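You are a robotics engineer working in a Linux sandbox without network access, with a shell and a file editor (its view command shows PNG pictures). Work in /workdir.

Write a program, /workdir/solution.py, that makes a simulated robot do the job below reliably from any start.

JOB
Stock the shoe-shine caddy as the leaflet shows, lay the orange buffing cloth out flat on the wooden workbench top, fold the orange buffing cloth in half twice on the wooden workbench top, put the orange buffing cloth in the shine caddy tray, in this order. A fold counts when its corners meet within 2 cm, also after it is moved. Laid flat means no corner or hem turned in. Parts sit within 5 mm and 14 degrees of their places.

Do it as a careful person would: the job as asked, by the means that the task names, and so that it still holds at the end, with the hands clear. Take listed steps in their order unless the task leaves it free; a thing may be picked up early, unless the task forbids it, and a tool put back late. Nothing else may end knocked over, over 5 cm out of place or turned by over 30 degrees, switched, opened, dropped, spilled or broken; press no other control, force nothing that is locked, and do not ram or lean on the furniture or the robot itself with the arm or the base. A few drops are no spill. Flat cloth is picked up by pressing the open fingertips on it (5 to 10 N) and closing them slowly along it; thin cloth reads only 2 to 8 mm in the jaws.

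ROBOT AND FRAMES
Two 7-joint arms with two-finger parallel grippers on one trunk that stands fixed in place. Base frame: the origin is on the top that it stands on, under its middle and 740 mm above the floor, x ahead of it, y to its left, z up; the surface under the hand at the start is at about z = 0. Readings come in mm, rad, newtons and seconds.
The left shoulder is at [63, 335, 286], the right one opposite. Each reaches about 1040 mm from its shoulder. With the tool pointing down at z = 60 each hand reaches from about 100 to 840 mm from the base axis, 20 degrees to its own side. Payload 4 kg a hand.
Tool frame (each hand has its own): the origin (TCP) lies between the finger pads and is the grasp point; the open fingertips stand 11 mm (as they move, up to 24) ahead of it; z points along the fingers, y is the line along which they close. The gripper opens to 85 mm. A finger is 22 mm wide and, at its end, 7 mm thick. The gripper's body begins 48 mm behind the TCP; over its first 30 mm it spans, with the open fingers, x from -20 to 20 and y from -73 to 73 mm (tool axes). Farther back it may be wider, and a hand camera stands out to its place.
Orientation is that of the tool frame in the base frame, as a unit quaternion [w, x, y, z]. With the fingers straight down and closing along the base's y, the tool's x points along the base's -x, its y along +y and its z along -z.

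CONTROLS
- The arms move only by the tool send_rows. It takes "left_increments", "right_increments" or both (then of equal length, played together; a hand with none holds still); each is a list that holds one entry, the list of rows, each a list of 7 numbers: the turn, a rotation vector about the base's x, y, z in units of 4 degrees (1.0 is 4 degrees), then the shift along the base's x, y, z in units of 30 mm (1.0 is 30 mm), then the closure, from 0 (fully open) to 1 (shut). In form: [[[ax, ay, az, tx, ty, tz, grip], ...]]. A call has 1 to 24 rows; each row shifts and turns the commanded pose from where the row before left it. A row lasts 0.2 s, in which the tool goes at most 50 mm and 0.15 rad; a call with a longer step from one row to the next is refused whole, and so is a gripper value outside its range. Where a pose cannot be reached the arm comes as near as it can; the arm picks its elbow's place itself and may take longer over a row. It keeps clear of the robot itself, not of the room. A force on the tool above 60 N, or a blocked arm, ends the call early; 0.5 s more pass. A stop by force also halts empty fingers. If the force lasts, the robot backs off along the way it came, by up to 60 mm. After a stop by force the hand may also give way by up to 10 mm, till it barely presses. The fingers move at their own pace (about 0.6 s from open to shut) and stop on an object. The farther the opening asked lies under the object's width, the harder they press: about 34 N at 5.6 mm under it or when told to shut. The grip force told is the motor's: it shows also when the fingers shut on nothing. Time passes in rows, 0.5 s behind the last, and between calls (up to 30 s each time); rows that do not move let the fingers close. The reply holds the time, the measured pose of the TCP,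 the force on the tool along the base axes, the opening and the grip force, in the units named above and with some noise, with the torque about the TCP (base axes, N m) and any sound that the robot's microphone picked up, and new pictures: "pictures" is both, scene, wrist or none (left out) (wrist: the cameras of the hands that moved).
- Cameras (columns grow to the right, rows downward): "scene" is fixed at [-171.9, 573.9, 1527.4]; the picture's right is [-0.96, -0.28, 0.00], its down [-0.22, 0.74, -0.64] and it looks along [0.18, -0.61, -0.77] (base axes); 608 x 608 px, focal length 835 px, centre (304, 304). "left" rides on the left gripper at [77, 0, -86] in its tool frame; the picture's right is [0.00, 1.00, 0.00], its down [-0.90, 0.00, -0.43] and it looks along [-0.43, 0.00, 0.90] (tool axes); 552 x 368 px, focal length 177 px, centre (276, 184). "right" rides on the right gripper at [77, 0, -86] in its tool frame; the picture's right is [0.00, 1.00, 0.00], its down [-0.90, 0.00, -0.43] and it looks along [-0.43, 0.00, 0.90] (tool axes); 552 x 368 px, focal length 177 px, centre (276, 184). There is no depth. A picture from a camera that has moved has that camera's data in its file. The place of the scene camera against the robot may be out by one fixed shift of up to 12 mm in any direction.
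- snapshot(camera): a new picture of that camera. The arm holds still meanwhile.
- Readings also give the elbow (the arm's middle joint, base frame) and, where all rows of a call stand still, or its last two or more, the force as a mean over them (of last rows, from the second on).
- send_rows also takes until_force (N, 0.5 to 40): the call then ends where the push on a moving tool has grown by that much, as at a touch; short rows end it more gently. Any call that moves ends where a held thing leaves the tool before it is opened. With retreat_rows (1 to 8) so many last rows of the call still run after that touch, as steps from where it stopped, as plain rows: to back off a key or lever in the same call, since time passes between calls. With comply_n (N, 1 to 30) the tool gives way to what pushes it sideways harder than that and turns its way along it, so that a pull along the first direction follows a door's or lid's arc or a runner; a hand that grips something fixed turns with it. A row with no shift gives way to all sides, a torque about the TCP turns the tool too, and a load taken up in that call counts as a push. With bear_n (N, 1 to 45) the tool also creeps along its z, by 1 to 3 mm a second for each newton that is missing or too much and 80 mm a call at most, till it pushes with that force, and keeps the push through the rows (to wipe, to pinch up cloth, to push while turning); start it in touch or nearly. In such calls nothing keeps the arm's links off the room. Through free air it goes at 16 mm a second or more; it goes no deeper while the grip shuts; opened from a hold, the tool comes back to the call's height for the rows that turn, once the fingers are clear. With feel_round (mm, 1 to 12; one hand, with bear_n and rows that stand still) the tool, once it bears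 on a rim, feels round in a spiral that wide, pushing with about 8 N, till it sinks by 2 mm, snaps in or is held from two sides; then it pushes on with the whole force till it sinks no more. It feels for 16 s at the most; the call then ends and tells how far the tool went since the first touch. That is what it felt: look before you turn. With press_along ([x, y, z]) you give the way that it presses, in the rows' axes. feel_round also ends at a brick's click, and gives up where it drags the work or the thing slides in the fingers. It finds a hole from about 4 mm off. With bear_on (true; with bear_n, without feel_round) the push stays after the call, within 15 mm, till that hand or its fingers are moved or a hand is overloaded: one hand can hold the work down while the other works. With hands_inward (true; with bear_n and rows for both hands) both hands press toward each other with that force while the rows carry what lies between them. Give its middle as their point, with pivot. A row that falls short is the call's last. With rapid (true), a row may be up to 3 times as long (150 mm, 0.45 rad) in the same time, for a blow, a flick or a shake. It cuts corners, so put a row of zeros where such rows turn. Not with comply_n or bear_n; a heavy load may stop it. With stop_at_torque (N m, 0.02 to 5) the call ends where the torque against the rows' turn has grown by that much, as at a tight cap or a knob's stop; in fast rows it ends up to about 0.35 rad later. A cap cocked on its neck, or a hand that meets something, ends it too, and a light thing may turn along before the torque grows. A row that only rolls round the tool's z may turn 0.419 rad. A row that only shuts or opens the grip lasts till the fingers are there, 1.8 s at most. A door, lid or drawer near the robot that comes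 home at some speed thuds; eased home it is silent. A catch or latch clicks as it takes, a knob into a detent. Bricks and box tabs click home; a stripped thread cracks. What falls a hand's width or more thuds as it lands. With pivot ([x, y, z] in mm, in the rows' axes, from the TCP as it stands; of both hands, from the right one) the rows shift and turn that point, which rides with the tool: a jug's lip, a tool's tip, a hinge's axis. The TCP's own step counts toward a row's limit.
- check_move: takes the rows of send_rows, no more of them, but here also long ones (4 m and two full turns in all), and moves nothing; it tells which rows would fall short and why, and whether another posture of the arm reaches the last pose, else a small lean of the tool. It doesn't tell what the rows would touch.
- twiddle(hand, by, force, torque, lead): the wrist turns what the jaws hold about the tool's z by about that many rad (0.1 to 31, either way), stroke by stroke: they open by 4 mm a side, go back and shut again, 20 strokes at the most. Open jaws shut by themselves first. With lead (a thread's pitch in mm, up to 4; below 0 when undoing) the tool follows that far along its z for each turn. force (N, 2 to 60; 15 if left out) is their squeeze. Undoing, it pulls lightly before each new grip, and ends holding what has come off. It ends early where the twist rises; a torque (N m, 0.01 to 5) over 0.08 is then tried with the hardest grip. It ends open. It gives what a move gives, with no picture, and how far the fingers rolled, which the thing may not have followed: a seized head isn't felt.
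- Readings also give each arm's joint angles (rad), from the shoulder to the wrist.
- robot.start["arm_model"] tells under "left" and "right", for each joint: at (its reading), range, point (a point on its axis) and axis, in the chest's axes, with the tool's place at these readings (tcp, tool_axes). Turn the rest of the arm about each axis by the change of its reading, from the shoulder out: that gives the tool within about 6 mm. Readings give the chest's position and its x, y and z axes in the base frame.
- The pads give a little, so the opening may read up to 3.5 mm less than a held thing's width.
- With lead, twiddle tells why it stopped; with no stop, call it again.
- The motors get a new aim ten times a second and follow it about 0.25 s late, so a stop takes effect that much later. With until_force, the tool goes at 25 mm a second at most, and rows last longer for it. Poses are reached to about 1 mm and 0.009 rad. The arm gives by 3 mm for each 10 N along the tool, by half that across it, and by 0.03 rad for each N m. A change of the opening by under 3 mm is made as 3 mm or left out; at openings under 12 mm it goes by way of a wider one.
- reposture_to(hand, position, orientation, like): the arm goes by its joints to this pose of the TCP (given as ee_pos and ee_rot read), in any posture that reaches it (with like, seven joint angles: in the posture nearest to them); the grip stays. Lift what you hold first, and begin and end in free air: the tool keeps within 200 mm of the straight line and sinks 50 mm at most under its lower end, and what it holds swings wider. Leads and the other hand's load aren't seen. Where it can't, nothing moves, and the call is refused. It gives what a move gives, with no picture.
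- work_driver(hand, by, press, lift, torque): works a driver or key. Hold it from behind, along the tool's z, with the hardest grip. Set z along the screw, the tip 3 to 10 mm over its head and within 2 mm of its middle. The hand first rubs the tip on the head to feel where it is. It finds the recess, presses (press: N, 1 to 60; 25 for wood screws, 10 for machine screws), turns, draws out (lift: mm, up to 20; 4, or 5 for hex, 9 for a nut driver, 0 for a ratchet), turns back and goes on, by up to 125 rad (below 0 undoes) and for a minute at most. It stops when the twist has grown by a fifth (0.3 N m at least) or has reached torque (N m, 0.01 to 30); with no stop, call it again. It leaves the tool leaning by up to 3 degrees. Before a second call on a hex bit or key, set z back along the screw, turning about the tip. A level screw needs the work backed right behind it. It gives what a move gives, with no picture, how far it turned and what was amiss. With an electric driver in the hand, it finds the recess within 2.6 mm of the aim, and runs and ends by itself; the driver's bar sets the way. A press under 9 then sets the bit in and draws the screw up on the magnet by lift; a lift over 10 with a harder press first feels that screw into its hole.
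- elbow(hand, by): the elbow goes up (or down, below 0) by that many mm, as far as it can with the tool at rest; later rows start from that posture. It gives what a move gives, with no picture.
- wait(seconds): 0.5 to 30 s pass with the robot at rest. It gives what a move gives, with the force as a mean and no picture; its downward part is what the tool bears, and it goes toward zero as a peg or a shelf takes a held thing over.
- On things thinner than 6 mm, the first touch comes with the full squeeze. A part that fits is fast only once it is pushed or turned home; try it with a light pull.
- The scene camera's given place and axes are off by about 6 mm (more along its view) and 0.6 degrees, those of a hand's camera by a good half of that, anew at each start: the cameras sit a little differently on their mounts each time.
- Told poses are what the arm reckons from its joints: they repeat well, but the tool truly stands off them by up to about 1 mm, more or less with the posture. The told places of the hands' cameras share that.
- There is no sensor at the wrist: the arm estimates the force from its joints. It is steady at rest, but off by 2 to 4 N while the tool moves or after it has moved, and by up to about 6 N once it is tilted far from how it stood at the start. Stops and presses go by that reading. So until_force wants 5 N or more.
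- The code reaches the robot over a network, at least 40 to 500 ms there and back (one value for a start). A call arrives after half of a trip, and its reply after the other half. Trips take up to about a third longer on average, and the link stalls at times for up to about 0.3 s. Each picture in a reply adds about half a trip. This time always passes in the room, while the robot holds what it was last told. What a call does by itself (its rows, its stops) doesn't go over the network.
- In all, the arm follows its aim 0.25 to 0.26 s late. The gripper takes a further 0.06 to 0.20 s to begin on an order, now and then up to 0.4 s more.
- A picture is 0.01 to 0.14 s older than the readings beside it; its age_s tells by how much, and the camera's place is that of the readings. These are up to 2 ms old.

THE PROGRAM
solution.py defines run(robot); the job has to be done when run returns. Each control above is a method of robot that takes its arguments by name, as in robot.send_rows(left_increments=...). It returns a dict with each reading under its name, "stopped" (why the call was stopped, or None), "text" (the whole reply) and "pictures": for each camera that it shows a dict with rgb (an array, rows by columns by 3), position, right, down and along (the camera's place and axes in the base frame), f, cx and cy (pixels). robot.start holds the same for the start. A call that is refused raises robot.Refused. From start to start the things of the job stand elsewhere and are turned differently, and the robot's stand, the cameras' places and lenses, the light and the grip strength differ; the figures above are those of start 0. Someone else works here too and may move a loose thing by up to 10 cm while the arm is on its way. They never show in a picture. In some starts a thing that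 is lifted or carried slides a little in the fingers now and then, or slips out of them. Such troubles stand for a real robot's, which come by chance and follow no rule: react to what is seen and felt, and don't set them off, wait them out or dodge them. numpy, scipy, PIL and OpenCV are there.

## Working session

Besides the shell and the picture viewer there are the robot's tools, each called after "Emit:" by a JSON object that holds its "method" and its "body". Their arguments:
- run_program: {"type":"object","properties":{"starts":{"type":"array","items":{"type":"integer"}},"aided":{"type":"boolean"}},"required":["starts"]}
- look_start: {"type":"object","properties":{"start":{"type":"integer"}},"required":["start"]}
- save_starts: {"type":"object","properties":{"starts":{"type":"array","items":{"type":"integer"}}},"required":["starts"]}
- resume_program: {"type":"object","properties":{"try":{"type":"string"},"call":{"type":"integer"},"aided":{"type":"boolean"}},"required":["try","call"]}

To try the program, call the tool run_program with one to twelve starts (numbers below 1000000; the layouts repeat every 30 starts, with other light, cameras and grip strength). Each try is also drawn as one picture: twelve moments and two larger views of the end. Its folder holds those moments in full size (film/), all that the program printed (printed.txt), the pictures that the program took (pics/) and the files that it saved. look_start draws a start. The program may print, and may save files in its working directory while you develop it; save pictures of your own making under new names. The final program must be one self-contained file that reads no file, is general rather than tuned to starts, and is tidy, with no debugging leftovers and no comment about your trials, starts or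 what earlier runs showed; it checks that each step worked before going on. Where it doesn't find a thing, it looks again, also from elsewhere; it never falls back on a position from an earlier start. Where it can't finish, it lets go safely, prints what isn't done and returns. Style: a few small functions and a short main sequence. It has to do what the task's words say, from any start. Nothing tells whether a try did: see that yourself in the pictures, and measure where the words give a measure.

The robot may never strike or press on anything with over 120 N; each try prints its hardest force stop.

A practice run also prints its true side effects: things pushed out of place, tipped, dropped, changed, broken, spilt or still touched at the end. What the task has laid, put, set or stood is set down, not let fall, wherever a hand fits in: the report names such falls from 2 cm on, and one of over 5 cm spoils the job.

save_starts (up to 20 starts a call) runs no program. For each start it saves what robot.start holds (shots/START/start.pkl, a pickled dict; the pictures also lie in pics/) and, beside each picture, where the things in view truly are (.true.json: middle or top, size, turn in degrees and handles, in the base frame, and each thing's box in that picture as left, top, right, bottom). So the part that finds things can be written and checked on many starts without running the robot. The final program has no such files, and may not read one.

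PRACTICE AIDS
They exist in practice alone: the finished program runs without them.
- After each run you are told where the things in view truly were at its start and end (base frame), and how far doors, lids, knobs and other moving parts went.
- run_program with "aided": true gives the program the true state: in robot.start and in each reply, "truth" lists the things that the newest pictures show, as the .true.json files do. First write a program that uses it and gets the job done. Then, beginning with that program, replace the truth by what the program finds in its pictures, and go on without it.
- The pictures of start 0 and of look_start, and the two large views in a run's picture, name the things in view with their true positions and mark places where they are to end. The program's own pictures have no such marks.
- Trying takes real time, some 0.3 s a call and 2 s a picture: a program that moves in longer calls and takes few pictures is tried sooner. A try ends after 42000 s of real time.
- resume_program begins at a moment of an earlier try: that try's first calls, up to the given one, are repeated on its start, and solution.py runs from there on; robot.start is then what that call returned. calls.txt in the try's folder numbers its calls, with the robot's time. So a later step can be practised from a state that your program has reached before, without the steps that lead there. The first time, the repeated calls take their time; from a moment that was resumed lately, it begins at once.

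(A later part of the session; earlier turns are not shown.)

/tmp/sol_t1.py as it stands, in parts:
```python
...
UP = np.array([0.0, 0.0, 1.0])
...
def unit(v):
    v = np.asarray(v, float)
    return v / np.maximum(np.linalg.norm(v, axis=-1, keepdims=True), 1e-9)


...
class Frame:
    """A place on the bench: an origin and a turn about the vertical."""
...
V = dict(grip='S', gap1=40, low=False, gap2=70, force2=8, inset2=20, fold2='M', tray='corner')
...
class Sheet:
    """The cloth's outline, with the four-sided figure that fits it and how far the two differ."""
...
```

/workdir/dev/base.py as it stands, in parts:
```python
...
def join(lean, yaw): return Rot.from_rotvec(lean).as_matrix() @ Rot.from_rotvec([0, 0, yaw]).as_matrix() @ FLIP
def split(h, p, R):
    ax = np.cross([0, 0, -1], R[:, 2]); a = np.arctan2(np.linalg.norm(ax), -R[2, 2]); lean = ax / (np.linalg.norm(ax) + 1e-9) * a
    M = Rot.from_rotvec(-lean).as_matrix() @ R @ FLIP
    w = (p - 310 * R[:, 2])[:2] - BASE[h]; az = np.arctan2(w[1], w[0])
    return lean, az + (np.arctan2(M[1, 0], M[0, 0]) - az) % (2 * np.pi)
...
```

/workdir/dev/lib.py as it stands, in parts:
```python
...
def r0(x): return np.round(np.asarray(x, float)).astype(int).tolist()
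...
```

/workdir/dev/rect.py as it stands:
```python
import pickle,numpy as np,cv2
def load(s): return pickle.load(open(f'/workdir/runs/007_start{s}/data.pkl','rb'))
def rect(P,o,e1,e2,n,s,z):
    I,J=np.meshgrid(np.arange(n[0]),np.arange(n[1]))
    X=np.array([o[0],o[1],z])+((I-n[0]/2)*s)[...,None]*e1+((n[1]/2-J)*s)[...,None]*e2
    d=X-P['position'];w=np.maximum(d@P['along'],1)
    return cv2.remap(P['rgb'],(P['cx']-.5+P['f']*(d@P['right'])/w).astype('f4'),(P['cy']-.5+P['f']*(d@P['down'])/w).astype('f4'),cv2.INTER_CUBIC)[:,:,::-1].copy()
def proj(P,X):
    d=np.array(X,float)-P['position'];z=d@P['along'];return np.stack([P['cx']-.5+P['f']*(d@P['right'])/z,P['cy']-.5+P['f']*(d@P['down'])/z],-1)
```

Emit:
{"method": "run_program", "body": {"starts": [0,2,4,5,7,8,9,11,13,24,27,29], "aided": true}}

```text
start 0: the program ran to its end; ended at 1903 s after 700 calls; force stops 0; side effects: none; picture: runs/045_start0/film.png
truly, at the start (base frame, mm): black polish tin middle [50.0, -776.0, 21.0], turned -118.0 degrees; tan polish tin middle [200.0, -712.0, 24.0], turned -90.0 degrees; leather cream bottle middle [117.0, -712.0, 48.0], turned -90.0 degrees; polish dauber middle [282.0, -753.0, 55.0], turned -126.0 degrees; orange buffing cloth middle [165.0, -146.0, 23.0], its own corners [[127.0, -121.0, 1.0], [72.0, -190.0, 13.0], [191.0, -102.0, 31.0], [194.0, -26.0, 1.0]], 22% lying open; wooden workbench top top [340.0, -340.0, 0.0], turned -90.0 degrees; shine caddy tray top [181.0, -535.0, 18.0], turned -90.0 degrees; shining board middle [145.0, -590.0, 6.0], turned -90.0 degrees; blue work t-shirt middle [482.0, 143.0, 44.0], its own corners (two of the hem, then the upper outer ends) [[388.0, 135.0, 4.0], [492.0, 161.0, 2.0], [401.0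, 14.0, 12.0], [413.0, 202.0, 1.0]], the middle of its top edge [592.0, 111.0, 4.0], 12% lying open; wooden shine caddy middle [145.0, -535.0, 28.0], turned -90.0 degrees; caddy leaflet middle [479.0, -377.0, 133.0], turned -105.0 degrees
truly, at the end (base frame, mm): black polish tin middle [36.0, -461.0, 30.0], turned -6.0 degrees; tan polish tin middle [35.0, -525.0, 30.0], turned -160.0 degrees; leather cream bottle middle [34.0, -580.0, 54.0], turned -99.0 degrees; polish dauber middle [35.0, -621.0, 61.0], turned -176.0 degrees; orange buffing cloth middle [494.0, -132.0, 3.0], its own corners [[599.0, -20.0, 5.0], [645.0, -282.0, 1.0], [332.0, -269.0, 4.0], [350.0, 20.0, 1.0]], 91% lying open; wooden workbench top top [340.0, -340.0, 0.0], turned -90.0 degrees; shine caddy tray top [181.0, -535.0, 18.0], turned -90.0 degrees; blue work t-shirt middle [482.0, 142.0, 44.0], its own corners (two of the hem, then the upper outer ends) [[388.0, 135.0, 4.0], [492.0, 161.0, 2.0], [407.0, 10.0, 13.0], [413.0, 202.0, 1.0]], the middle of its top edge [592.0, 111.0, 4.0], 12% lying open

start 2: the program ran to its end; ended at 1904 s after 760 calls; force stops 0; side effects: none; picture: runs/045_start2/film.png
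truly, at the start (base frame, mm): black polish tin middle [435.0, -764.0, 24.0], turned -63.0 degrees; tan polish tin middle [516.0, -690.0, 24.0], turned -40.0 degrees; leather cream bottle middle [631.0, -751.0, 18.0], turned -137.0 degrees; polish dauber middle [668.0, -535.0, 13.0], turned -27.0 degrees; orange buffing cloth middle [213.0, -203.0, 18.0], its own corners [[165.0, -217.0, 1.0], [173.0, -308.0, 13.0], [218.0, -155.0, 10.0], [153.0, -101.0, 1.0]], 25% lying open; wooden workbench top top [410.0, -283.0, 0.0], turned -45.0 degrees; shine caddy tray top [436.0, -533.0, 18.0], turned -45.0 degrees; caddy leaflet middle [514.0, -210.0, 133.0], turned -30.0 degrees; wooden shine caddy middle [410.0, -558.0, 28.0], turned -45.0 degrees; shining board middle [449.0, -597.0, 6.0], turned -45.0 degrees
truly, at the end (base frame, mm): black polish tin middle [280.0, -584.0, 30.0], turned -53.0 degrees; tan polish tin middle [325.0, -628.0, 30.0], turned -49.0 degrees; leather cream bottle middle [364.0, -667.0, 54.0], turned 131.0 degrees; polish dauber middle [393.0, -698.0, 61.0], turned -12.0 degrees; orange buffing cloth middle [319.0, -103.0, 7.0], its own corners [[266.0, -178.0, 9.0], [283.0, -166.0, 23.0], [297.0, -173.0, 9.0], [275.0, -156.0, 3.0]], 23% lying open; wooden workbench top top [410.0, -283.0, 0.0], turned -45.0 degrees; shine caddy tray top [436.0, -533.0, 18.0], turned -45.0 degrees; wooden shine caddy middle [410.0, -558.0, 28.0], turned -45.0 degrees; blue work t-shirt middle [169.0, 159.0, 44.0], its own corners (two of the hem, then the upper outer ends) [[108.0, 87.0, 4.0], [163.0, 180.0, 2.0], [205.0, 9.0, 9.0], [78.0, 152.0, 1.0]], the middle of its top edge [270.0, 214.0, 4.0], 12% lying open; shining board middle [449.0, -597.0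, 6.0], turned -45.0 degrees

start 4: the program ran to its end; ended at 1905 s after 747 calls; force stops 0; side effects: none; picture: runs/045_start4/film.png
truly, at the start (base frame, mm): black polish tin middle [-7.0, -734.0, 24.0], turned -136.0 degrees; tan polish tin middle [171.0, -735.0, 24.0], turned 16.0 degrees; leather cream bottle middle [101.0, -732.0, 48.0], turned 78.0 degrees; polish dauber middle [260.0, -726.0, 55.0], turned -9.0 degrees; orange buffing cloth middle [218.0, -194.0, 19.0], its own corners [[175.0, -154.0, 1.0], [120.0, -196.0, 22.0], [293.0, -180.0, 3.0], [304.0, -129.0, 11.0]], 25% lying open; wooden workbench top top [340.0, -340.0, 0.0], turned -90.0 degrees; shine caddy tray top [181.0, -535.0, 18.0], turned -90.0 degrees; shining board middle [145.0, -590.0, 6.0], turned -90.0 degrees; wooden shine caddy middle [145.0, -535.0, 28.0], turned -90.0 degrees; blue work t-shirt middle [482.0, 143.0, 44.0], its own corners (two of the hem, then the upper outer ends) [[388.0, 135.0, 4.0], [492.0, 162.0, 2.0], [401.0, 14.0, 12.0], [413.0, 202.0, 1.0]], the middle of its top edge [592.0, 111.0, 4.0], 12% lying open; caddy leaflet middle [487.0, -371.0, 133.0], turned -102.0 degrees
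truly, at the end (base frame, mm): black polish tin middle [34.0, -461.0, 30.0], turned -156.0 degrees; tan polish tin middle [35.0, -525.0, 30.0], turned 6.0 degrees; leather cream bottle middle [34.0, -580.0, 54.0], turned 68.0 degrees; polish dauber middle [36.0, -622.0, 61.0], turned -49.0 degrees; orange buffing cloth middle [453.0, -228.0, 3.0], its own corners [[587.0, -67.0, 9.0], [323.0, -82.0, 5.0], [309.0, -392.0, 1.0], [600.0, -366.0, 1.0]], 93% lying open; wooden workbench top top [340.0, -340.0, 0.0], turned -90.0 degrees; shine caddy tray top [181.0, -535.0, 18.0], turned -90.0 degrees

start 5: the program ran to its end; ended at 1902 s after 704 calls; force stops 0; side effects: buffing cloth is still touched; picture: runs/045_start5/film.png
truly, at the start (base frame, mm): black polish tin middle [-2.0, -763.0, 24.0], turned -179.0 degrees; tan polish tin middle [172.0, -764.0, 24.0], turned -26.0 degrees; leather cream bottle middle [78.0, -786.0, 36.0], turned -23.0 degrees; polish dauber middle [293.0, -745.0, 55.0], turned -73.0 degrees; orange buffing cloth middle [203.0, -126.0, 20.0], its own corners [[145.0, -83.0, 1.0], [104.0, -150.0, 32.0], [241.0, -98.0, 15.0], [267.0, -46.0, 9.0]], 22% lying open; wooden workbench top top [340.0, -340.0, 0.0], turned -90.0 degrees; shine caddy tray top [181.0, -535.0, 18.0], turned -90.0 degrees; caddy leaflet middle [492.0, -365.0, 133.0], turned -79.0 degrees; blue work t-shirt middle [482.0, 143.0, 44.0], its own corners (two of the hem, then the upper outer ends) [[388.0, 135.0, 4.0], [492.0, 161.0, 2.0], [401.0, 14.0, 12.0], [413.0, 202.0, 1.0]], the middle of its top edge [592.0, 111.0, 4.0], 12% lying open; wooden shine caddy middle [145.0, -535.0, 28.0], turned -90.0 degrees; shining board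 middle [145.0, -590.0, 6.0], turned -90.0 degrees
truly, at the end (base frame, mm): black polish tin middle [34.0, -461.0, 30.0], turned 160.0 degrees; tan polish tin middle [35.0, -524.0, 30.0], turned -59.0 degrees; leather cream bottle middle [34.0, -580.0, 54.0], turned -32.0 degrees; polish dauber middle [35.0, -622.0, 61.0], turned -122.0 degrees; orange buffing cloth middle [455.0, -215.0, 6.0], its own corners [[462.0, -72.0, 3.0], [454.0, -81.0, 14.0], [331.0, -286.0, 1.0], [346.0, -296.0, 3.0]], 41% lying open; wooden workbench top top [340.0, -340.0, 0.0], turned -90.0 degrees; shine caddy tray top [181.0, -535.0, 18.0], turned -90.0 degrees; blue work t-shirt middle [482.0, 142.0, 44.0], its own corners (two of the hem, then the upper outer ends) [[388.0, 135.0, 4.0], [492.0, 161.0, 2.0], [401.0, 14.0, 12.0], [413.0, 202.0, 1.0]], the middle of its top edge [592.0, 111.0, 4.0], 12% lying open; wooden shine caddy middle [145.0, -535.0, 28.0], turned -90.0 degrees

start 7: the program ran to its end; ended at 1903 s after 679 calls; force stops 0; side effects: none; picture: runs/045_start7/film.png
truly, at the start (base frame, mm): black polish tin middle [52.0, -732.0, 24.0], turned -83.0 degrees; tan polish tin middle [125.0, -794.0, 12.0], turned -97.0 degrees; leather cream bottle middle [158.0, -720.0, 48.0], turned -101.0 degrees; polish dauber middle [285.0, -720.0, 55.0], turned 178.0 degrees; orange buffing cloth middle [229.0, -167.0, 20.0], its own corners [[191.0, -127.0, 1.0], [135.0, -191.0, 21.0], [256.0, -125.0, 5.0], [277.0, -70.0, 1.0]], 18% lying open; wooden workbench top top [340.0, -340.0, 0.0], turned -90.0 degrees; shine caddy tray top [181.0, -535.0, 18.0], turned -90.0 degrees; caddy leaflet middle [457.0, -445.0, 133.0], turned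 -93.0 degrees; blue work t-shirt middle [482.0, 143.0, 44.0], its own corners (two of the hem, then the upper outer ends) [[388.0, 135.0, 4.0], [492.0, 162.0, 2.0], [401.0, 14.0, 12.0], [413.0, 202.0, 1.0]], the middle of its top edge [592.0, 111.0, 4.0], 12% lying open
truly, at the end (base frame, mm): black polish tin middle [34.0, -461.0, 30.0], turned -112.0 degrees; tan polish tin middle [35.0, -524.0, 30.0], turned -128.0 degrees; leather cream bottle middle [34.0, -579.0, 54.0], turned -111.0 degrees; polish dauber middle [36.0, -622.0, 61.0], turned 138.0 degrees; orange buffing cloth middle [459.0, -57.0, 10.0], its own corners [[618.0, -110.0, 1.0], [535.0, -63.0, 20.0], [308.0, -76.0, 13.0], [520.0, 5.0, 1.0]], 40% lying open; wooden workbench top top [340.0, -340.0, 0.0], turned -90.0 degrees; shine caddy tray top [181.0, -535.0, 18.0], turned -90.0 degrees; blue work t-shirt middle [482.0, 143.0, 44.0], its own corners (two of the hem, then the upper outer ends) [[388.0, 135.0, 4.0], [492.0, 162.0, 2.0], [400.0, 17.0, 12.0], [413.0, 202.0, 1.0]], the middle of its top edge [592.0, 111.0, 4.0], 12% lying open

start 8: the program ran to its end; ended at 1901 s after 735 calls; force stops 2, the hardest at 91 N; side effects: buffing cloth is still touched; picture: runs/045_start8/film.png
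truly, at the start (base frame, mm): black polish tin middle [5.0, -698.0, 24.0], turned 142.0 degrees; tan polish tin middle [98.0, -798.0, 12.0], turned 63.0 degrees; leather cream bottle middle [93.0, -717.0, 48.0], turned 1.0 degrees; polish dauber middle [231.0, -811.0, 13.0], turned -1.0 degrees; orange buffing cloth middle [208.0, -179.0, 20.0], its own corners [[169.0, -154.0, 1.0], [117.0, -224.0, 10.0], [251.0, -134.0, 19.0], [269.0, -74.0, 10.0]], 20% lying open; wooden workbench top top [340.0, -340.0, 0.0], turned -90.0 degrees; shine caddy tray top [181.0, -535.0, 18.0], turned -90.0 degrees; caddy leaflet middle [429.0, -290.0, 133.0], turned -90.0 degrees; blue work t-shirt middle [482.0, 143.0, 44.0], its own corners (two of the hem, then the upper outer ends) [[388.0, 135.0, 4.0], [492.0, 161.0, 2.0], [401.0, 14.0, 12.0], [413.0, 202.0, 1.0]], the middle of its top edge [592.0, 111.0, 4.0], 12% lying open; wooden shine caddy middle [145.0, -535.0, 28.0], turned -90.0 degrees; shining board middle [145.0, -590.0, 6.0], turned -90.0 degrees
truly, at the end (base frame, mm): black polish tin middle [35.0, -461.0, 30.0], turned 122.0 degrees; tan polish tin middle [43.0, -626.0, 40.0], turned 43.0 degrees; leather cream bottle middle [35.0, -579.0, 54.0], turned 23.0 degrees; polish dauber middle [34.0, -620.0, 95.0], turned -139.0 degrees; orange buffing cloth middle [440.0, -217.0, 4.0], its own corners [[297.0, -67.0, 10.0], [279.0, -347.0, 1.0], [581.0, -370.0, 8.0], [571.0, -113.0, 6.0]], 91% lying open; wooden workbench top top [340.0, -340.0, 0.0], turned -90.0 degrees; shine caddy tray top [181.0, -535.0, 18.0], turned -90.0 degrees; wooden shine caddy middle [145.0, -535.0, 28.0], turned -90.0 degrees; shining board middle [145.0, -590.0, 6.0],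 turned -90.0 degrees; caddy leaflet middle [491.0, -700.0, 133.0], turned -91.0 degrees

start 9: the program ran to its end; ended at 1904 s after 765 calls; force stops 0; side effects: none; picture: runs/045_start9/film.png
truly, at the start (base frame, mm): black polish tin middle [36.0, -776.0, 21.0], turned 72.0 degrees; tan polish tin middle [112.0, -725.0, 24.0], turned 175.0 degrees; leather cream bottle middle [215.0, -791.0, 36.0], turned -152.0 degrees; polish dauber middle [221.0, -690.0, 55.0], turned -12.0 degrees; orange buffing cloth middle [212.0, -175.0, 21.0], its own corners [[167.0, -143.0, 1.0], [114.0, -197.0, 26.0], [273.0, -159.0, 8.0], [276.0, -106.0, 2.0]], 23% lying open; wooden workbench top top [340.0, -340.0, 0.0], turned -90.0 degrees; shine caddy tray top [181.0, -535.0, 18.0], turned -90.0 degrees; blue work t-shirt middle [482.0, 143.0, 44.0], its own corners (two of the hem, then the upper outer ends) [[388.0, 135.0, 4.0], [492.0, 161.0, 2.0], [401.0, 14.0, 12.0], [413.0, 202.0, 1.0]], the middle of its top edge [592.0, 111.0, 4.0], 12% lying open; shining board middle [145.0, -590.0, 6.0], turned -90.0 degrees; wooden shine caddy middle [145.0, -535.0, 28.0], turned -90.0 degrees; caddy leaflet middle [494.0, -399.0, 133.0], turned -85.0 degrees
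truly, at the end (base frame, mm): black polish tin middle [34.0, -461.0, 30.0], turned 173.0 degrees; tan polish tin middle [34.0, -524.0, 30.0], turned 157.0 degrees; leather cream bottle middle [34.0, -580.0, 54.0], turned -170.0 degrees; polish dauber middle [34.0, -622.0, 61.0], turned -69.0 degrees; orange buffing cloth middle [415.0, -199.0, 4.0], its own corners [[288.0, -358.0, 17.0], [530.0, -315.0, 1.0], [547.0, -65.0, 1.0], [280.0, -59.0, 1.0]], 84% lying open; wooden workbench top top [340.0, -340.0, 0.0], turned -90.0 degrees; shine caddy tray top [181.0, -535.0, 18.0], turned -90.0 degrees

start 11: the program ran to its end; ended at 1905 s after 781 calls; force stops 0; side effects: none; picture: runs/045_start11/film.png
truly, at the start (base frame, mm): black polish tin middle [46.0, -776.0, 21.0], turned -132.0 degrees; tan polish tin middle [220.0, -779.0, 20.0], turned 137.0 degrees; leather cream bottle middle [117.0, -712.0, 48.0], turned -90.0 degrees; polish dauber middle [209.0, -682.0, 55.0], turned -142.0 degrees; orange buffing cloth middle [231.0, -113.0, 19.0], its own corners [[185.0, -88.0, 1.0], [132.0, -158.0, 12.0], [264.0, -84.0, 14.0], [299.0, -24.0, 7.0]], 22% lying open; wooden workbench top top [340.0, -340.0, 0.0], turned -90.0 degrees; shine caddy tray top [181.0, -535.0, 18.0], turned -90.0 degrees; caddy leaflet middle [441.0, -433.0, 133.0], turned -89.0 degrees; blue work t-shirt middle [482.0, 143.0, 44.0], its own corners (two of the hem, then the upper outer ends) [[388.0, 135.0, 4.0], [492.0, 162.0, 2.0], [401.0, 14.0, 12.0], [413.0, 202.0, 1.0]], the middle of its top edge [592.0, 111.0, 4.0], 12% lying open; wooden shine caddy middle [145.0, -535.0, 28.0], turned -90.0 degrees; shining board middle [145.0, -590.0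, 6.0], turned -90.0 degrees
truly, at the end (base frame, mm): black polish tin middle [36.0, -460.0, 30.0], turned -20.0 degrees; tan polish tin middle [35.0, -524.0, 30.0], turned 16.0 degrees; leather cream bottle middle [35.0, -581.0, 54.0], turned -99.0 degrees; polish dauber middle [35.0, -622.0, 61.0], turned 169.0 degrees; orange buffing cloth middle [409.0, -242.0, 2.0], its own corners [[554.0, -395.0, 5.0], [291.0, -374.0, 1.0], [261.0, -96.0, 16.0], [552.0, -79.0, 1.0]], 97% lying open; wooden workbench top top [340.0, -340.0, 0.0], turned -90.0 degrees; shine caddy tray top [181.0, -535.0, 18.0], turned -90.0 degrees; blue work t-shirt middle [482.0, 142.0, 44.0], its own corners (two of the hem, then the upper outer ends) [[388.0, 135.0, 4.0], [492.0, 162.0, 2.0], [409.0, 0.0, 7.0], [413.0, 202.0, 1.0]], the middle of its top edge [592.0, 111.0, 4.0], 12% lying open; caddy leaflet middle [480.0, -690.0, 133.0], turned -93.0 degrees

start 13: the program ran to its end; ended at 1901 s after 718 calls; force stops 0; side effects: buffing cloth is still touched; picture: runs/045_start13/film.png
truly, at the start (base frame, mm): black polish tin middle [-7.0, -694.0, 24.0], turned 161.0 degrees; tan polish tin middle [200.0, -712.0, 24.0], turned -90.0 degrees; leather cream bottle middle [135.0, -785.0, 36.0], turned -176.0 degrees; polish dauber middle [261.0, -750.0, 55.0], turned -116.0 degrees; orange buffing cloth middle [148.0, -151.0, 22.0], its own corners [[98.0, -114.0, 1.0], [46.0, -181.0, 14.0], [187.0, -109.0, 22.0], [185.0, -48.0, 1.0]], 21% lying open; wooden workbench top top [340.0, -340.0, 0.0], turned -90.0 degrees; shine caddy tray top [181.0, -535.0, 18.0], turned -90.0 degrees; blue work t-shirt middle [482.0, 143.0, 44.0], its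 own corners (two of the hem, then the upper outer ends) [[388.0, 135.0, 4.0], [492.0, 162.0, 2.0], [401.0, 14.0, 12.0], [413.0, 202.0, 1.0]], the middle of its top edge [592.0, 111.0, 4.0], 12% lying open; shining board middle [145.0, -590.0, 6.0], turned -90.0 degrees; wooden shine caddy middle [145.0, -535.0, 28.0], turned -90.0 degrees; caddy leaflet middle [461.0, -346.0, 133.0], turned -93.0 degrees
truly, at the end (base frame, mm): black polish tin middle [35.0, -462.0, 30.0], turned 140.0 degrees; tan polish tin middle [35.0, -524.0, 30.0], turned -91.0 degrees; leather cream bottle middle [34.0, -580.0, 54.0], turned 165.0 degrees; polish dauber middle [35.0, -621.0, 61.0], turned -166.0 degrees; orange buffing cloth middle [472.0, -210.0, 3.0], its own corners [[350.0, -377.0, 10.0], [617.0, -330.0, 17.0], [605.0, -64.0, 17.0], [325.0, -70.0, 15.0]], 91% lying open; wooden workbench top top [340.0, -340.0, 0.0], turned -90.0 degrees; shine caddy tray top [181.0, -535.0, 18.0], turned -90.0 degrees; blue work t-shirt middle [482.0, 143.0, 44.0], its own corners (two of the hem, then the upper outer ends) [[388.0, 135.0, 4.0], [492.0, 162.0, 2.0], [403.0, 12.0, 12.0], [413.0, 202.0, 1.0]], the middle of its top edge [592.0, 111.0, 4.0], 12% lying open; caddy leaflet middle [480.0, -696.0, 133.0], turned -95.0 degrees

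start 24: the program ran to its end; ended at 1903 s after 794 calls; force stops 0; side effects: none; picture: runs/045_start24/film.png
truly, at the start (base frame, mm): black polish tin middle [497.0, -811.0, 21.0], turned -48.0 degrees; tan polish tin middle [581.0, -752.0, 12.0], turned 31.0 degrees; leather cream bottle middle [569.0, -624.0, 48.0], turned -92.0 degrees; polish dauber middle [644.0, -629.0, 55.0], turned -121.0 degrees; orange buffing cloth middle [237.0, -191.0, 21.0], its own corners [[175.0, -187.0, 1.0], [172.0, -270.0, 18.0], [278.0, -135.0, 1.0], [237.0, -92.0, 2.0]], 22% lying open; wooden workbench top top [410.0, -283.0, 0.0], turned -45.0 degrees; shine caddy tray top [436.0, -533.0, 18.0], turned -45.0 degrees; wooden shine caddy middle [410.0, -559.0, 28.0], turned -45.0 degrees; shining board middle [449.0, -598.0, 6.0], turned -45.0 degrees; caddy leaflet middle [472.0, -170.0, 133.0], turned -47.0 degrees
truly, at the end (base frame, mm): black polish tin middle [280.0, -585.0, 30.0], turned -4.0 degrees; tan polish tin middle [326.0, -630.0, 30.0], turned -9.0 degrees; leather cream bottle middle [364.0, -668.0, 54.0], turned -112.0 degrees; polish dauber middle [395.0, -699.0, 61.0], turned -141.0 degrees; orange buffing cloth middle [343.0, -86.0, 3.0], its own corners [[153.0, -50.0, 1.0], [342.0, 125.0, 3.0], [550.0, -105.0, 16.0], [331.0, -264.0, 10.0]], 88% lying open; wooden workbench top top [410.0, -283.0, 0.0], turned -45.0 degrees; shine caddy tray top [436.0, -533.0, 18.0], turned -45.0 degrees; blue work t-shirt middle [169.0, 159.0, 44.0], its own corners (two of the hem, then the upper outer ends) [[108.0, 87.0, 4.0], [163.0, 180.0, 2.0], [204.0, 10.0, 11.0], [78.0, 152.0, 1.0]], the middle of its top edge [270.0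, 214.0, 4.0], 12% lying open

start 27: the program ran to its end; ended at 1901 s after 760 calls; force stops 1, the hardest at 78 N; side effects: none; picture: runs/045_start27/film.png
truly, at the start (base frame, mm): black polish tin middle [-2.0, -736.0, 24.0], turned -70.0 degrees; tan polish tin middle [134.0, -718.0, 24.0], turned 150.0 degrees; leather cream bottle middle [172.0, -801.0, 36.0], turned 117.0 degrees; polish dauber middle [283.0, -698.0, 55.0], turned 170.0 degrees; orange buffing cloth middle [220.0, -148.0, 20.0], its own corners [[178.0, -135.0, 1.0], [129.0, -202.0, 18.0], [270.0, -109.0, 1.0], [256.0, -43.0, 2.0]], 20% lying open; wooden workbench top top [340.0, -340.0, 0.0], turned -90.0 degrees; shine caddy tray top [181.0, -535.0, 18.0], turned -90.0 degrees; caddy leaflet middle [433.0, -347.0, 133.0], turned -91.0 degrees; blue work t-shirt middle [482.0, 143.0, 44.0], its own corners (two of the hem, then the upper outer ends) [[388.0, 135.0, 4.0], [492.0, 162.0, 2.0], [401.0, 14.0, 12.0], [413.0, 202.0, 1.0]], the middle of its top edge [592.0, 111.0, 4.0], 12% lying open; wooden shine caddy middle [145.0, -535.0, 28.0], turned -90.0 degrees; shining board middle [145.0, -590.0, 6.0], turned -90.0 degrees
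truly, at the end (base frame, mm): black polish tin middle [34.0, -459.0, 30.0], turned -103.0 degrees; tan polish tin middle [36.0, -524.0, 30.0], turned 120.0 degrees; leather cream bottle middle [34.0, -580.0, 54.0], turned 107.0 degrees; polish dauber middle [34.0, -621.0, 61.0], turned 111.0 degrees; orange buffing cloth middle [436.0, -247.0, 4.0], its own corners [[355.0, -86.0, 1.0], [581.0, -111.0, 6.0], [561.0, -347.0, 1.0], [338.0, -347.0, 1.0]], 79% lying open; wooden workbench top top [340.0, -340.0, 0.0], turned -90.0 degrees; shine caddy tray top [181.0, -535.0, 18.0], turned -90.0 degrees; caddy leaflet middle [496.0, -705.0, 133.0], turned -89.0 degrees

start 29: the program ran to its end; ended at 1901 s after 746 calls; force stops 0; side effects: none; picture: runs/045_start29/film.png
truly, at the start (base frame, mm): black polish tin middle [456.0, -797.0, 24.0], turned -75.0 degrees; tan polish tin middle [582.0, -745.0, 18.0], turned -108.0 degrees; leather cream bottle middle [613.0, -660.0, 48.0], turned -159.0 degrees; polish dauber middle [610.0, -571.0, 55.0], turned 130.0 degrees; orange buffing cloth middle [213.0, -196.0, 21.0], its own corners [[155.0, -193.0, 1.0], [152.0, -270.0, 18.0], [233.0, -142.0, 2.0], [204.0, -107.0, 1.0]], 22% lying open; wooden workbench top top [410.0, -283.0, 0.0], turned -45.0 degrees; shine caddy tray top [436.0, -533.0, 18.0], turned -45.0 degrees; caddy leaflet middle [520.0, -208.0, 133.0], turned -60.0 degrees; wooden shine caddy middle [410.0, -558.0, 28.0], turned -45.0 degrees; shining board middle [449.0, -597.0, 6.0], turned -45.0 degrees
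truly, at the end (base frame, mm): black polish tin middle [280.0, -585.0, 30.0], turned -76.0 degrees; tan polish tin middle [324.0, -628.0, 30.0], turned -85.0 degrees; leather cream bottle middle [364.0, -668.0, 54.0], turned -178.0 degrees; polish dauber middle [394.0, -698.0, 61.0], turned 111.0 degrees; orange buffing cloth middle [395.0, -142.0, 2.0], its own corners [[598.0, -129.0, 10.0], [405.0, 70.0, 4.0], [182.0, -148.0, 5.0], [385.0, -351.0, 1.0]], 97% lying open; wooden workbench top top [410.0, -283.0, 0.0], turned -45.0 degrees; shine caddy tray top [436.0, -533.0, 18.0], turned -45.0 degrees; blue work t-shirt middle [169.0, 159.0, 43.0], its own corners (two of the hem, then the upper outer ends) [[108.0, 87.0, 4.0], [163.0, 180.0, 2.0], [202.0, 17.0, 11.0], [78.0, 152.0, 1.0]], the middle of its top edge [270.0, 214.0, 4.0], 12% lying open; wooden shine caddy middle [411.0, -559.0, 28.0], turned -45.0 degrees; shining board middle [449.0, -597.0, 6.0], turned -45.0 degrees
```

```bash
cd /workdir && cat > dev/summ.py <<'EOF'
import sys,pickle,glob,numpy as np
from itertools import combinations
run=sys.argv[1]
for d in sorted(glob.glob(f'/workdir/runs/{run}_start*'),key=lambda s:int(s.split('start')[1])):
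    try: D=pickle.load(open(d+'/data.pkl','rb'))[0]
    except Exception as e: print(d,e); continue
    out=[]
    for r in D:
        if r['tag']=='flat': out.append(f"{r['how']}{round(100*r['open'])}"+(f"@{r['t']:.0f}" if r['how']=='h' else ''))
        elif r['tag'] in('f1','f2','f3'):
            ds=sorted(round(np.linalg.norm(a-b)) for a,b in combinations(r['K'],2)); V=r['V']
            out.append(f"[{r['tag']}"+(f"@{r['t']:.0f} {ds[0]},{ds[1]} g{V.get('gap1')}" if r['tag']=='f1' else f" {ds[-1]} "+(' '.join(str(V.get(k)) for k in ('fold2','gap2','force2','inset2','low')) if r['tag']=='f2' else str(V.get('tray'))))+']')
    print(d.split('start')[1]+':',' '.join(out))
EOF
python3 dev/summ.py 045
```

```text
0: h22@397 d41 s77 Bx76 A90 w96 w98 [f1@824 9,13 g36] s50 s95 w98 w97 t98 t99 [f1@1291 5,9 g36] [f2 25 M 84 8 14 False] [f3 124 crease] d36 s47 sx47 s53 s52 s90
2: h26@432 d31 s31 dx31 s33 s56 s89 S91 w98 [f1@1013 9,12 g36] [f2 47 M 84 8 24 False] [f3 142 crease] d25 d29 d24 d50 s55 s57 S67 s89 w97 t97 t98 t98 [f1@1838 7,25 g42] [f2 31 C 84 8 24 True]
4: h25@365 d43 s47 s63 B93 w96 w96 t95 S88 w97 w94 t92 S91 w98 w98 t98 [f1@1173 10,23 g42] [f2 41 M 84 8 24 False] [f3 82 crease] d27 d41 s53 s78 A87 w85 sx81 w86 w87 S90
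5: h22@413 d40 s49 s50 sx47 s54 s73 s92 w98 [f1@1014 12,13 g42] [f2 32 C 84 18 24 True] [f2 33 C 84 18 24 True] [f3 32 corner] d37 s44 s43 s41 s88 w97 t97 S92 w98 t98 [f1@1876 18,18 g36]
7: h18@454 d28 d33 s66 s87 w98 w98 t93 A89 w88 t89 t90 t90 sx85 w89 F79 w71 s80 w80 sx78 w84 F82 w89 t86 B34 s40
8: h20@649 d26 dx26 d35 s48 s85 w98 w98 A94 w98 w98 [f1@1354 7,29 g36] [f2 51 C 70 8 14 False] [f2 50 C 70 8 14 False] [f3 100 crease] d29 d23 d26 d34 s39 s90
9: h23@356 d37 s48 s50 s90 w99 [f1@746 12,12 g42] [f2 30 M 70 8 14 True] [f3 87 crease] d21 d28 d27 d30 d36 s69 s66 Bx65 S67 Sx64 A72 w81 w84 Bx31 d46 s75 w85 w87
11: h22@363 d25 d39 s46 s93 w95 t97 [f1@759 13,25 g36] [f2 30 M 70 8 24 False] [f3 41 corner] d20 d23 d21 d43 s50 s51 s53 s53 s52 s51 sx47 s52 s61 s64 s90 w95 w97
13: h21@442 d28 d44 s57 sx38 s69 s84 w99 t99 [f1@988 11,14 g42] [f2 64 M 84 8 14 False] d26 d38 s38 s57 S55 s62 s76 w81 w84 S75 S75
24: h23@323 d38 s47 s80 w95 w98 s92 w98 w97 B91 w97 w98 F80 w83 w85 S77 S66 B93 w97 w98 B81 w88 Fx83 w88 sx80 w87 B82 w86 w84 Fx81
27: h20@650 d32 s38 s39 s46 s52 s72 B74 s91 w95 w97 t96 A94 w98 [f1@1504 14,15 g42] [f2 69 M 70 18 24 False] d44 s49 s81 sx78 s75
29: h22@346 d31 d46 s64 B90 w93 B38 s67 s95 w98 [f1@971 9,10 g42] [f2 49 C 70 18 24 True] [f2 61 C 70 18 24 True] s46 s55 s55 s48 s85 w93 w89 S90 w94 w90 Bx88 w84 S93
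```

```bash
cd /workdir/dev && cat > a42.py <<'EOF'
from lib import *
import glob,sys
run=sys.argv[1]; stage=sys.argv[2]; tags=sys.argv[3].split(','); only=sys.argv[4:]
f=lambda K:' '.join(','.join(str(v) for v in k) for k in r0(K))
for d in sorted(glob.glob(f'/workdir/runs/{run}_start*'),key=lambda s:int(s.split('start')[1])):
    if only and d.split('start')[1] not in only: continue
    D=pickle.load(open(d+'/data.pkl','rb'))[0]
    for i,r in enumerate(D):
        if r['tag']=='carry' and r['stage']==stage:
            j=next((j for j in range(i,len(D)) if 'ring' in D[j]),None)
            if j is None: continue
            prev=[x for x in D[:i] if 'ring' in x][-1]
            L=Frame(*r['lane']); print('==',d.split('start')[1],round(r['t']),'gaps',r['gaps'],D[i+1]['gaps'],'sides',r0(Sheet(prev['ring']).sides),*[r['V'].get(k) for k in dict(f1=['gap1'],f2=['fold2','gap2','force2','inset2','low'],f3=['tray'])[stage]])
            c=r['tips'].mean(0)*[1,1,0]; A=L.axes
            if len(r['tips'])==2:
                y=unit((r['tips'][0]-r['tips'][1])*[1,1,0]); y=y*np.sign((D[j-1]['tips'][0]-D[j-1]['tips'][1])@L.axes[:,1]); A=np.array([np.cross(y,UP),y,UP]).T
            K0=(prev['K']-c)@A; o=np.lexsort((K0[:,0],K0[:,1]>0)) if stage=='f1' else np.lexsort((K0[:,2],K0[:,0]>K0[:,0].mean())) if stage=='f2' else np.argsort(K0[:,2])
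            print('  pre ',f(K0[o]),'| tips',f((r['tips']-c)@A),'| id',o)
            for x in D[i:j+1]:
                if 'tips' in x: c=x['tips'].mean(0)*([1,1,1] if x['tag']=='hang' else [1,1,0])
                if x['tag'] in tags or 'ring' in x: print('  '+x['tag'][:4].ljust(4),f((x['K'][o]-c)@(A if x['tag']=='carry' else L.axes)))
EOF
python3 a42.py 045 f1 hang,laid; python3 a42.py 045 f2 carry,hang,laid
```

```text
== 0 787 gaps [2.4, 2.4] [2.4, 2.4] sides [307, 287, 307, 293] 36
  pre  -158,-147,5 150,-147,6 -159,145,4 154,144,1 | tips 0,132,16 0,-132,20 | id [2 1 3 0]
  hang -10,-147,-143 8,-146,-140 -4,146,-142 11,147,-142
  laid -141,-148,3 -128,-147,1 -140,146,4 -132,148,1
  f1   -141,-148,3 -129,-148,1 -140,146,4 -132,147,1
== 0 1262 gaps [2.7, 2.4] [2.7, 2.4] sides [312, 289, 306, 289] 36
  pre  -147,-155,4 146,-155,6 -150,152,1 146,160,2 | tips 0,140,16 0,-140,16 | id [3 2 0 1]
  hang 18,-145,-131 39,-149,-126 10,160,-123 10,153,-135
  laid -133,-156,1 -126,-161,1 -132,157,5 -128,156,2
  f1   -133,-154,1 -126,-161,1 -133,156,5 -128,156,2
== 2 976 gaps [2.5, 2.5] [2.5, 2.5] sides [289, 307, 293, 316] 36
  pre  -149,-155,7 146,-155,1 -148,157,3 143,157,1 | tips 0,142,16 0,-142,20 | id [2 3 1 0]
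  hang -23,-157,-129 -5,-150,-130 30,147,-123 32,155,-119
  laid -133,-156,6 -125,-153,4 -124,159,1 -113,163,1
  f1   -133,-156,7 -125,-153,4 -124,159,1 -113,163,1
== 2 1803 gaps [2.5, 2.5] [2.5, 2.5] sides [310, 288, 312, 287] 42
  pre  -156,-142,1 156,-148,5 -156,144,8 142,129,1 | tips 0,130,17 0,-130,17 | id [1 2 0 3]
  hang -1,-140,-137 4,-150,-141 -18,139,-139 7,131,-132
  laid -140,-140,2 -138,-147,1 -139,144,21 -120,134,6
  f1   -140,-140,2 -138,-147,1 -139,143,20 -120,134,6
== 4 1135 gaps [2.4, 2.4] [2.4, 2.4] sides [309, 287, 308, 293] 42
  pre  -144,-139,20 158,-148,7 -152,144,6 160,145,1 | tips 0,132,15 0,-132,17 | id [1 2 0 3]
  hang -24,-138,-136 2,-153,-138 -18,146,-141 1,143,-139
  laid -134,-139,21 -130,-150,1 -140,146,8 -130,145,5
  f1   -134,-139,21 -130,-151,1 -140,146,8 -130,145,5
== 5 976 gaps [2.3, 2.3] [2.3, 2.3] sides [311, 289, 307, 289] 42
  pre  -139,-160,10 151,-156,7 -143,154,5 147,156,4 | tips 0,141,16 0,-141,16 | id [1 0 2 3]
  hang -23,-159,-128 8,-157,-132 -28,156,-129 7,154,-132
  laid -125,-159,14 -123,-158,1 -131,158,7 -121,159,1
  f1   -126,-157,14 -124,-157,1 -131,159,7 -121,160,1
== 5 1843 gaps [2.3, 2.0] [2.3, 2.0] sides [310, 289, 307, 287] 36
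  pre  -144,-155,1 148,-156,1 -140,151,11 144,157,1 | tips 0,141,17 0,-141,17 | id [2 3 1 0]
  hang 16,-157,-122 12,-156,-127 -4,147,-128 9,158,-130
  laid -129,-161,1 -111,-158,3 -128,146,14 -118,157,4
  f1   -132,-159,1 -114,-157,5 -127,146,14 -116,156,4
== 8 1319 gaps [2.4, 2.4] [2.4, 2.4] sides [287, 310, 292, 310] 36
  pre  -153,-147,9 143,-135,13 -153,143,4 160,142,1 | tips 0,132,15 0,-132,18 | id [0 3 1 2]
  hang -10,-149,-139 15,-130,-131 3,143,-141 7,145,-145
  laid -138,-147,14 -116,-131,1 -139,146,1 -132,148,1
  f1   -138,-147,14 -117,-132,1 -139,145,1 -132,147,1
== 9 715 gaps [2.5, 2.5] [2.5, 2.5] sides [290, 308, 292, 311] 42
  pre  -157,-145,6 158,-147,7 -155,146,10 159,147,2 | tips 0,132,16 0,-132,17 | id [0 3 1 2]
  hang -4,-148,-143 16,-144,-139 -11,143,-143 12,148,-144
  laid -142,-145,6 -130,-147,1 -140,148,9 -132,151,1
  f1   -141,-145,6 -130,-147,1 -140,148,9 -132,150,1
== 11 727 gaps [2.3, 2.7] [2.3, 2.3] sides [285, 310, 289, 309] 36
  pre  -142,-155,14 150,-155,1 -137,146,18 150,157,5 | tips 0,141,14 0,-141,18 | id [2 3 1 0]
  hang -14,-149,-126 10,-153,-130 -30,138,-119 -3,162,-131
  laid -121,-160,10 -127,-155,3 -116,148,20 -124,164,1
  f1   -123,-154,15 -127,-152,3 -119,148,19 -125,164,1
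== 13 954 gaps [2.4, 2.4] [2.4, 2.4] sides [311, 290, 310, 290] 42
  pre  -147,-158,2 146,-159,1 -147,154,8 145,154,5 | tips 0,142,15 0,-142,18 | id [0 1 3 2]
  hang -19,-160,-132 -16,-157,-129 -18,151,-131 16,153,-133
  laid -134,-159,6 -119,-161,4 -130,155,10 -125,157,1
  f1   -134,-158,5 -120,-160,4 -130,155,10 -124,158,1
== 27 1469 gaps [2.4, 2.4] [2.4, 2.4] sides [288, 311, 288, 311] 42
  pre  -138,-152,10 147,-163,5 -143,156,7 146,154,4 | tips 0,142,15 0,-142,17 | id [3 2 0 1]
  hang -13,-151,-125 1,-162,-133 -16,156,-131 16,155,-130
  laid -126,-150,12 -128,-160,1 -131,158,6 -118,158,2
  f1   -126,-150,12 -128,-160,1 -132,157,6 -119,159,2
== 29 940 gaps [2.5, 2.5] [2.5, 2.5] sides [308, 288, 311, 288] 42
  pre  -165,-140,1 147,-152,1 -155,144,1 151,140,1 | tips 0,130,18 0,-130,14 | id [3 0 2 1]
  hang -9,-147,-138 5,-150,-139 -9,147,-141 10,142,-137
  laid -136,-148,1 -126,-151,1 -141,146,1 -131,144,1
  f1   -136,-148,1 -127,-151,1 -141,146,1 -131,144,1
== 0 907 gaps [36.0, 57.1] [36.0, 57.1] sides [155, 296, 156, 296] M 84 18 14 True
  pre  -149,67,1 -149,79,3 147,68,1 145,77,4 | tips 0,-59,0 0,59,0 | id [1 2 0 3]
  carr -113,68,1 -113,75,3 113,69,1 112,72,5
  hang 110,-68,1 110,-75,3 -109,-71,1 -109,-75,5
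  laid 109,-67,1 111,-73,3 -107,-74,1 -106,-76,5
  carr -128,106,1 -134,105,3 119,117,1 121,114,5
  hang 101,59,-111 119,62,-98 -119,-96,-117 -87,-105,-91
  laid 181,-29,1 185,-20,6 -76,-176,1 -72,-153,7
  flat 188,-48,1 190,-39,9 -66,-194,1 -65,-174,7
== 0 1327 gaps [4.8, 3.6] [4.4, 3.6] sides [315, 146, 315, 146] M 84 8 14 False
  pre  -157,67,1 -151,74,1 160,64,2 160,68,5 | tips 0,57,14 0,-57,21 | id [2 3 1 0]
  carr -121,70,1 -114,74,3 126,69,2 122,74,5
  hang -1,67,-129 -7,74,-113 11,68,-130 19,80,-115
  laid -127,66,2 -121,68,7 -125,64,1 -104,75,4
  f2   -127,65,2 -121,67,7 -125,63,1 -104,74,4
== 2 1032 gaps [9.7, 11.5] [9.7, 4.3] sides [317, 148, 316, 143] M 84 8 24 False
  pre  -158,-65,1 -154,-76,1 158,-64,4 161,-72,7 | tips 0,49,22 0,-49,19 | id [0 1 3 2]
  carr -121,-78,1 -119,-80,2 129,-60,3 131,-65,6
  hang 26,-55,-135 -6,-75,-127 20,-60,-131 26,-68,-129
  laid -134,-74,1 -113,-88,1 -115,-69,1 -91,-87,1
  f2   -147,-64,1 -127,-80,1 -127,-61,1 -103,-81,1
== 2 1868 gaps [3.6, 7.2] [3.6, 4.7] sides [157, 295, 155, 296] C 84 8 24 True
  pre  -262,-54,6 -271,-73,20 19,-73,1 11,-75,2 | tips 0,62,18 0,-62,18 | id [3 0 2 1]
  carr -241,-54,7 -247,-70,22 13,-72,1 4,-69,17
  hang -124,-57,-119 -130,-74,-104 5,-71,-22 2,-69,-2
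  laid -8,-49,3 -17,-70,8 14,-69,9 3,-67,12
  f2   -6,-53,3 -15,-75,9 16,-69,9 2,-63,23
== 4 1197 gaps [4.0, 6.4] [4.0, 6.4] sides [154, 294, 158, 295] M 84 8 24 False
  pre  -147,-69,5 -149,-79,8 148,-66,1 136,-70,21 | tips 0,57,18 0,-57,18 | id [3 0 2 1]
  carr -112,-63,6 -111,-70,8 113,-64,1 93,-71,22
  hang -14,-57,-122 -23,-68,-115 0,-68,-123 23,-79,-94
  laid -118,-58,9 -114,-67,12 -116,-63,4 -89,-85,1
  f2   -119,-57,10 -115,-63,14 -116,-62,4 -90,-84,1
== 5 1040 gaps [3.6, 5.6] [3.6, 2.6] sides [142, 314, 149, 315] C 84 18 24 True
  pre  -298,61,1 -298,64,14 19,60,1 18,70,7 | tips 0,-58,17 0,58,18 | id [0 1 3 2]
  carr -270,62,1 -269,65,14 22,44,1 3,60,30
  hang -142,65,-125 -142,67,-113 5,38,-29 0,62,11
  laid -21,64,1 -22,70,3 28,41,6 0,62,27
  f2   -21,64,1 -23,69,4 -44,55,13 -53,67,1
== 8 1376 gaps [10.5, 3.1] [10.5, 3.1] sides [154, 295, 155, 293] C 70 8 14 False
  pre  -263,47,1 -278,68,14 14,75,1 16,68,1 | tips 0,-62,17 0,62,17 | id [3 0 1 2]
  carr -235,54,1 -248,75,15 1,80,22 11,68,1
  hang -118,59,-125 -131,80,-111 0,79,5 9,68,-17
  laid -5,60,0 -16,79,9 0,80,22 14,68,7
  f2   -4,59,1 -18,80,5 -43,77,15 6,69,27
== 9 769 gaps [7.6, 4.0] [7.2, 4.0] sides [155, 295, 157, 292] M 70 8 14 True
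  pre  -149,-70,1 -146,-79,9 148,-62,1 147,-73,6 | tips 0,62,19 0,-62,16 | id [2 1 3 0]
  carr -116,-73,1 -114,-78,8 118,-69,1 117,-79,5
  hang 0,-71,-120 -5,-75,-112 0,-69,-121 20,-81,-114
  laid -114,-80,3 -113,-82,13 -108,-77,2 -89,-90,1
  f2   -122,-77,2 -121,-78,13 -115,-74,1 -95,-88,1
== 11 776 gaps [3.4, 4.6] [3.4, 4.2] sides [146, 314, 140, 320] M 70 8 24 False
  pre  -159,-75,1 -143,-68,19 157,-68,3 159,-63,15 | tips 0,48,21 0,-48,17 | id [0 1 3 2]
  carr -134,-65,1 -118,-60,20 105,-76,2 113,-73,14
  hang -11,-83,-123 -27,-82,-104 -1,-79,-119 15,-80,-118
  laid -121,-80,1 -110,-72,23 -104,-80,1 -100,-85,1
  f2   -129,-77,1 -121,-67,23 -114,-77,1 -109,-83,1
== 13 1013 gaps [3.5, 4.0] [3.5, 4.0] sides [146, 315, 145, 314] M 84 8 14 False
  pre  -155,-66,1 -153,-71,10 162,-52,4 160,-66,5 | tips 0,56,22 0,-56,15 | id [2 3 1 0]
  carr -125,-55,1 -121,-56,10 126,-61,8 104,-84,2
  hang -4,-52,-128 -25,-56,-116 14,-54,-126 20,-88,-109
  laid -126,-53,1 -124,-54,11 -113,-66,1 -79,-94,5
  f2   -127,-51,1 -124,-52,11 -112,-64,1 -78,-93,5
== 27 1530 gaps [4.5, 6.1] [4.5, 4.8] sides [144, 316, 146, 316] M 70 18 24 False
  pre  -155,-68,2 -152,-80,6 164,-58,1 154,-56,12 | tips 0,50,14 0,-50,10 | id [1 0 2 3]
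  carr -126,-66,2 -125,-74,7 117,-84,1 110,-75,12
  hang -7,-68,-129 -22,-80,-120 -2,-80,-127 30,-70,-114
  laid -119,-78,1 -125,-80,5 -92,-95,1 -63,-78,1
  f2   -129,-72,2 -136,-73,7 -98,-95,1 -67,-80,1
== 29 999 gaps [3.6, 3.2] [3.6, 3.2] sides [157, 295, 155, 296] C 70 18 24 True
  pre  -275,-61,1 -278,-71,1 20,-71,1 16,-80,1 | tips 0,62,17 0,-62,19 | id [1 2 0 3]
  carr -250,-64,3 -240,-87,1 1,-68,14 0,-81,25
  hang -130,-70,-123 -119,-93,-125 2,-68,-6 2,-81,5
  laid -13,-73,1 0,-96,1 1,-66,7 3,-81,15
  f2   -12,-73,1 -1,-95,1 -19,-73,28 -43,-78,21
```

```bash
cd /workdir && cat > dev/folds.py <<'EOF'
import sys,glob,cv2,numpy as np
run=sys.argv[1]; ims=[]
for d in sorted(glob.glob(f'/workdir/runs/{run}_start*'),key=lambda s:int(s.split('start')[1])):
    for f in sorted(glob.glob(d+'/top_*f[123].png')):
        im=cv2.imread(f); cv2.putText(im,d.split('start')[1],(4,22),0,.8,(0,255,0),2); ims.append(im)
c=7; ims+=[0*ims[0]]*(-len(ims)%c)
cv2.imwrite('/workdir/view/a.jpg',np.vstack([np.hstack(ims[i:i+c]) for i in range(0,len(ims),c)]),[1,88])
EOF
python3 dev/folds.py 045
```

```text
(no output)
```

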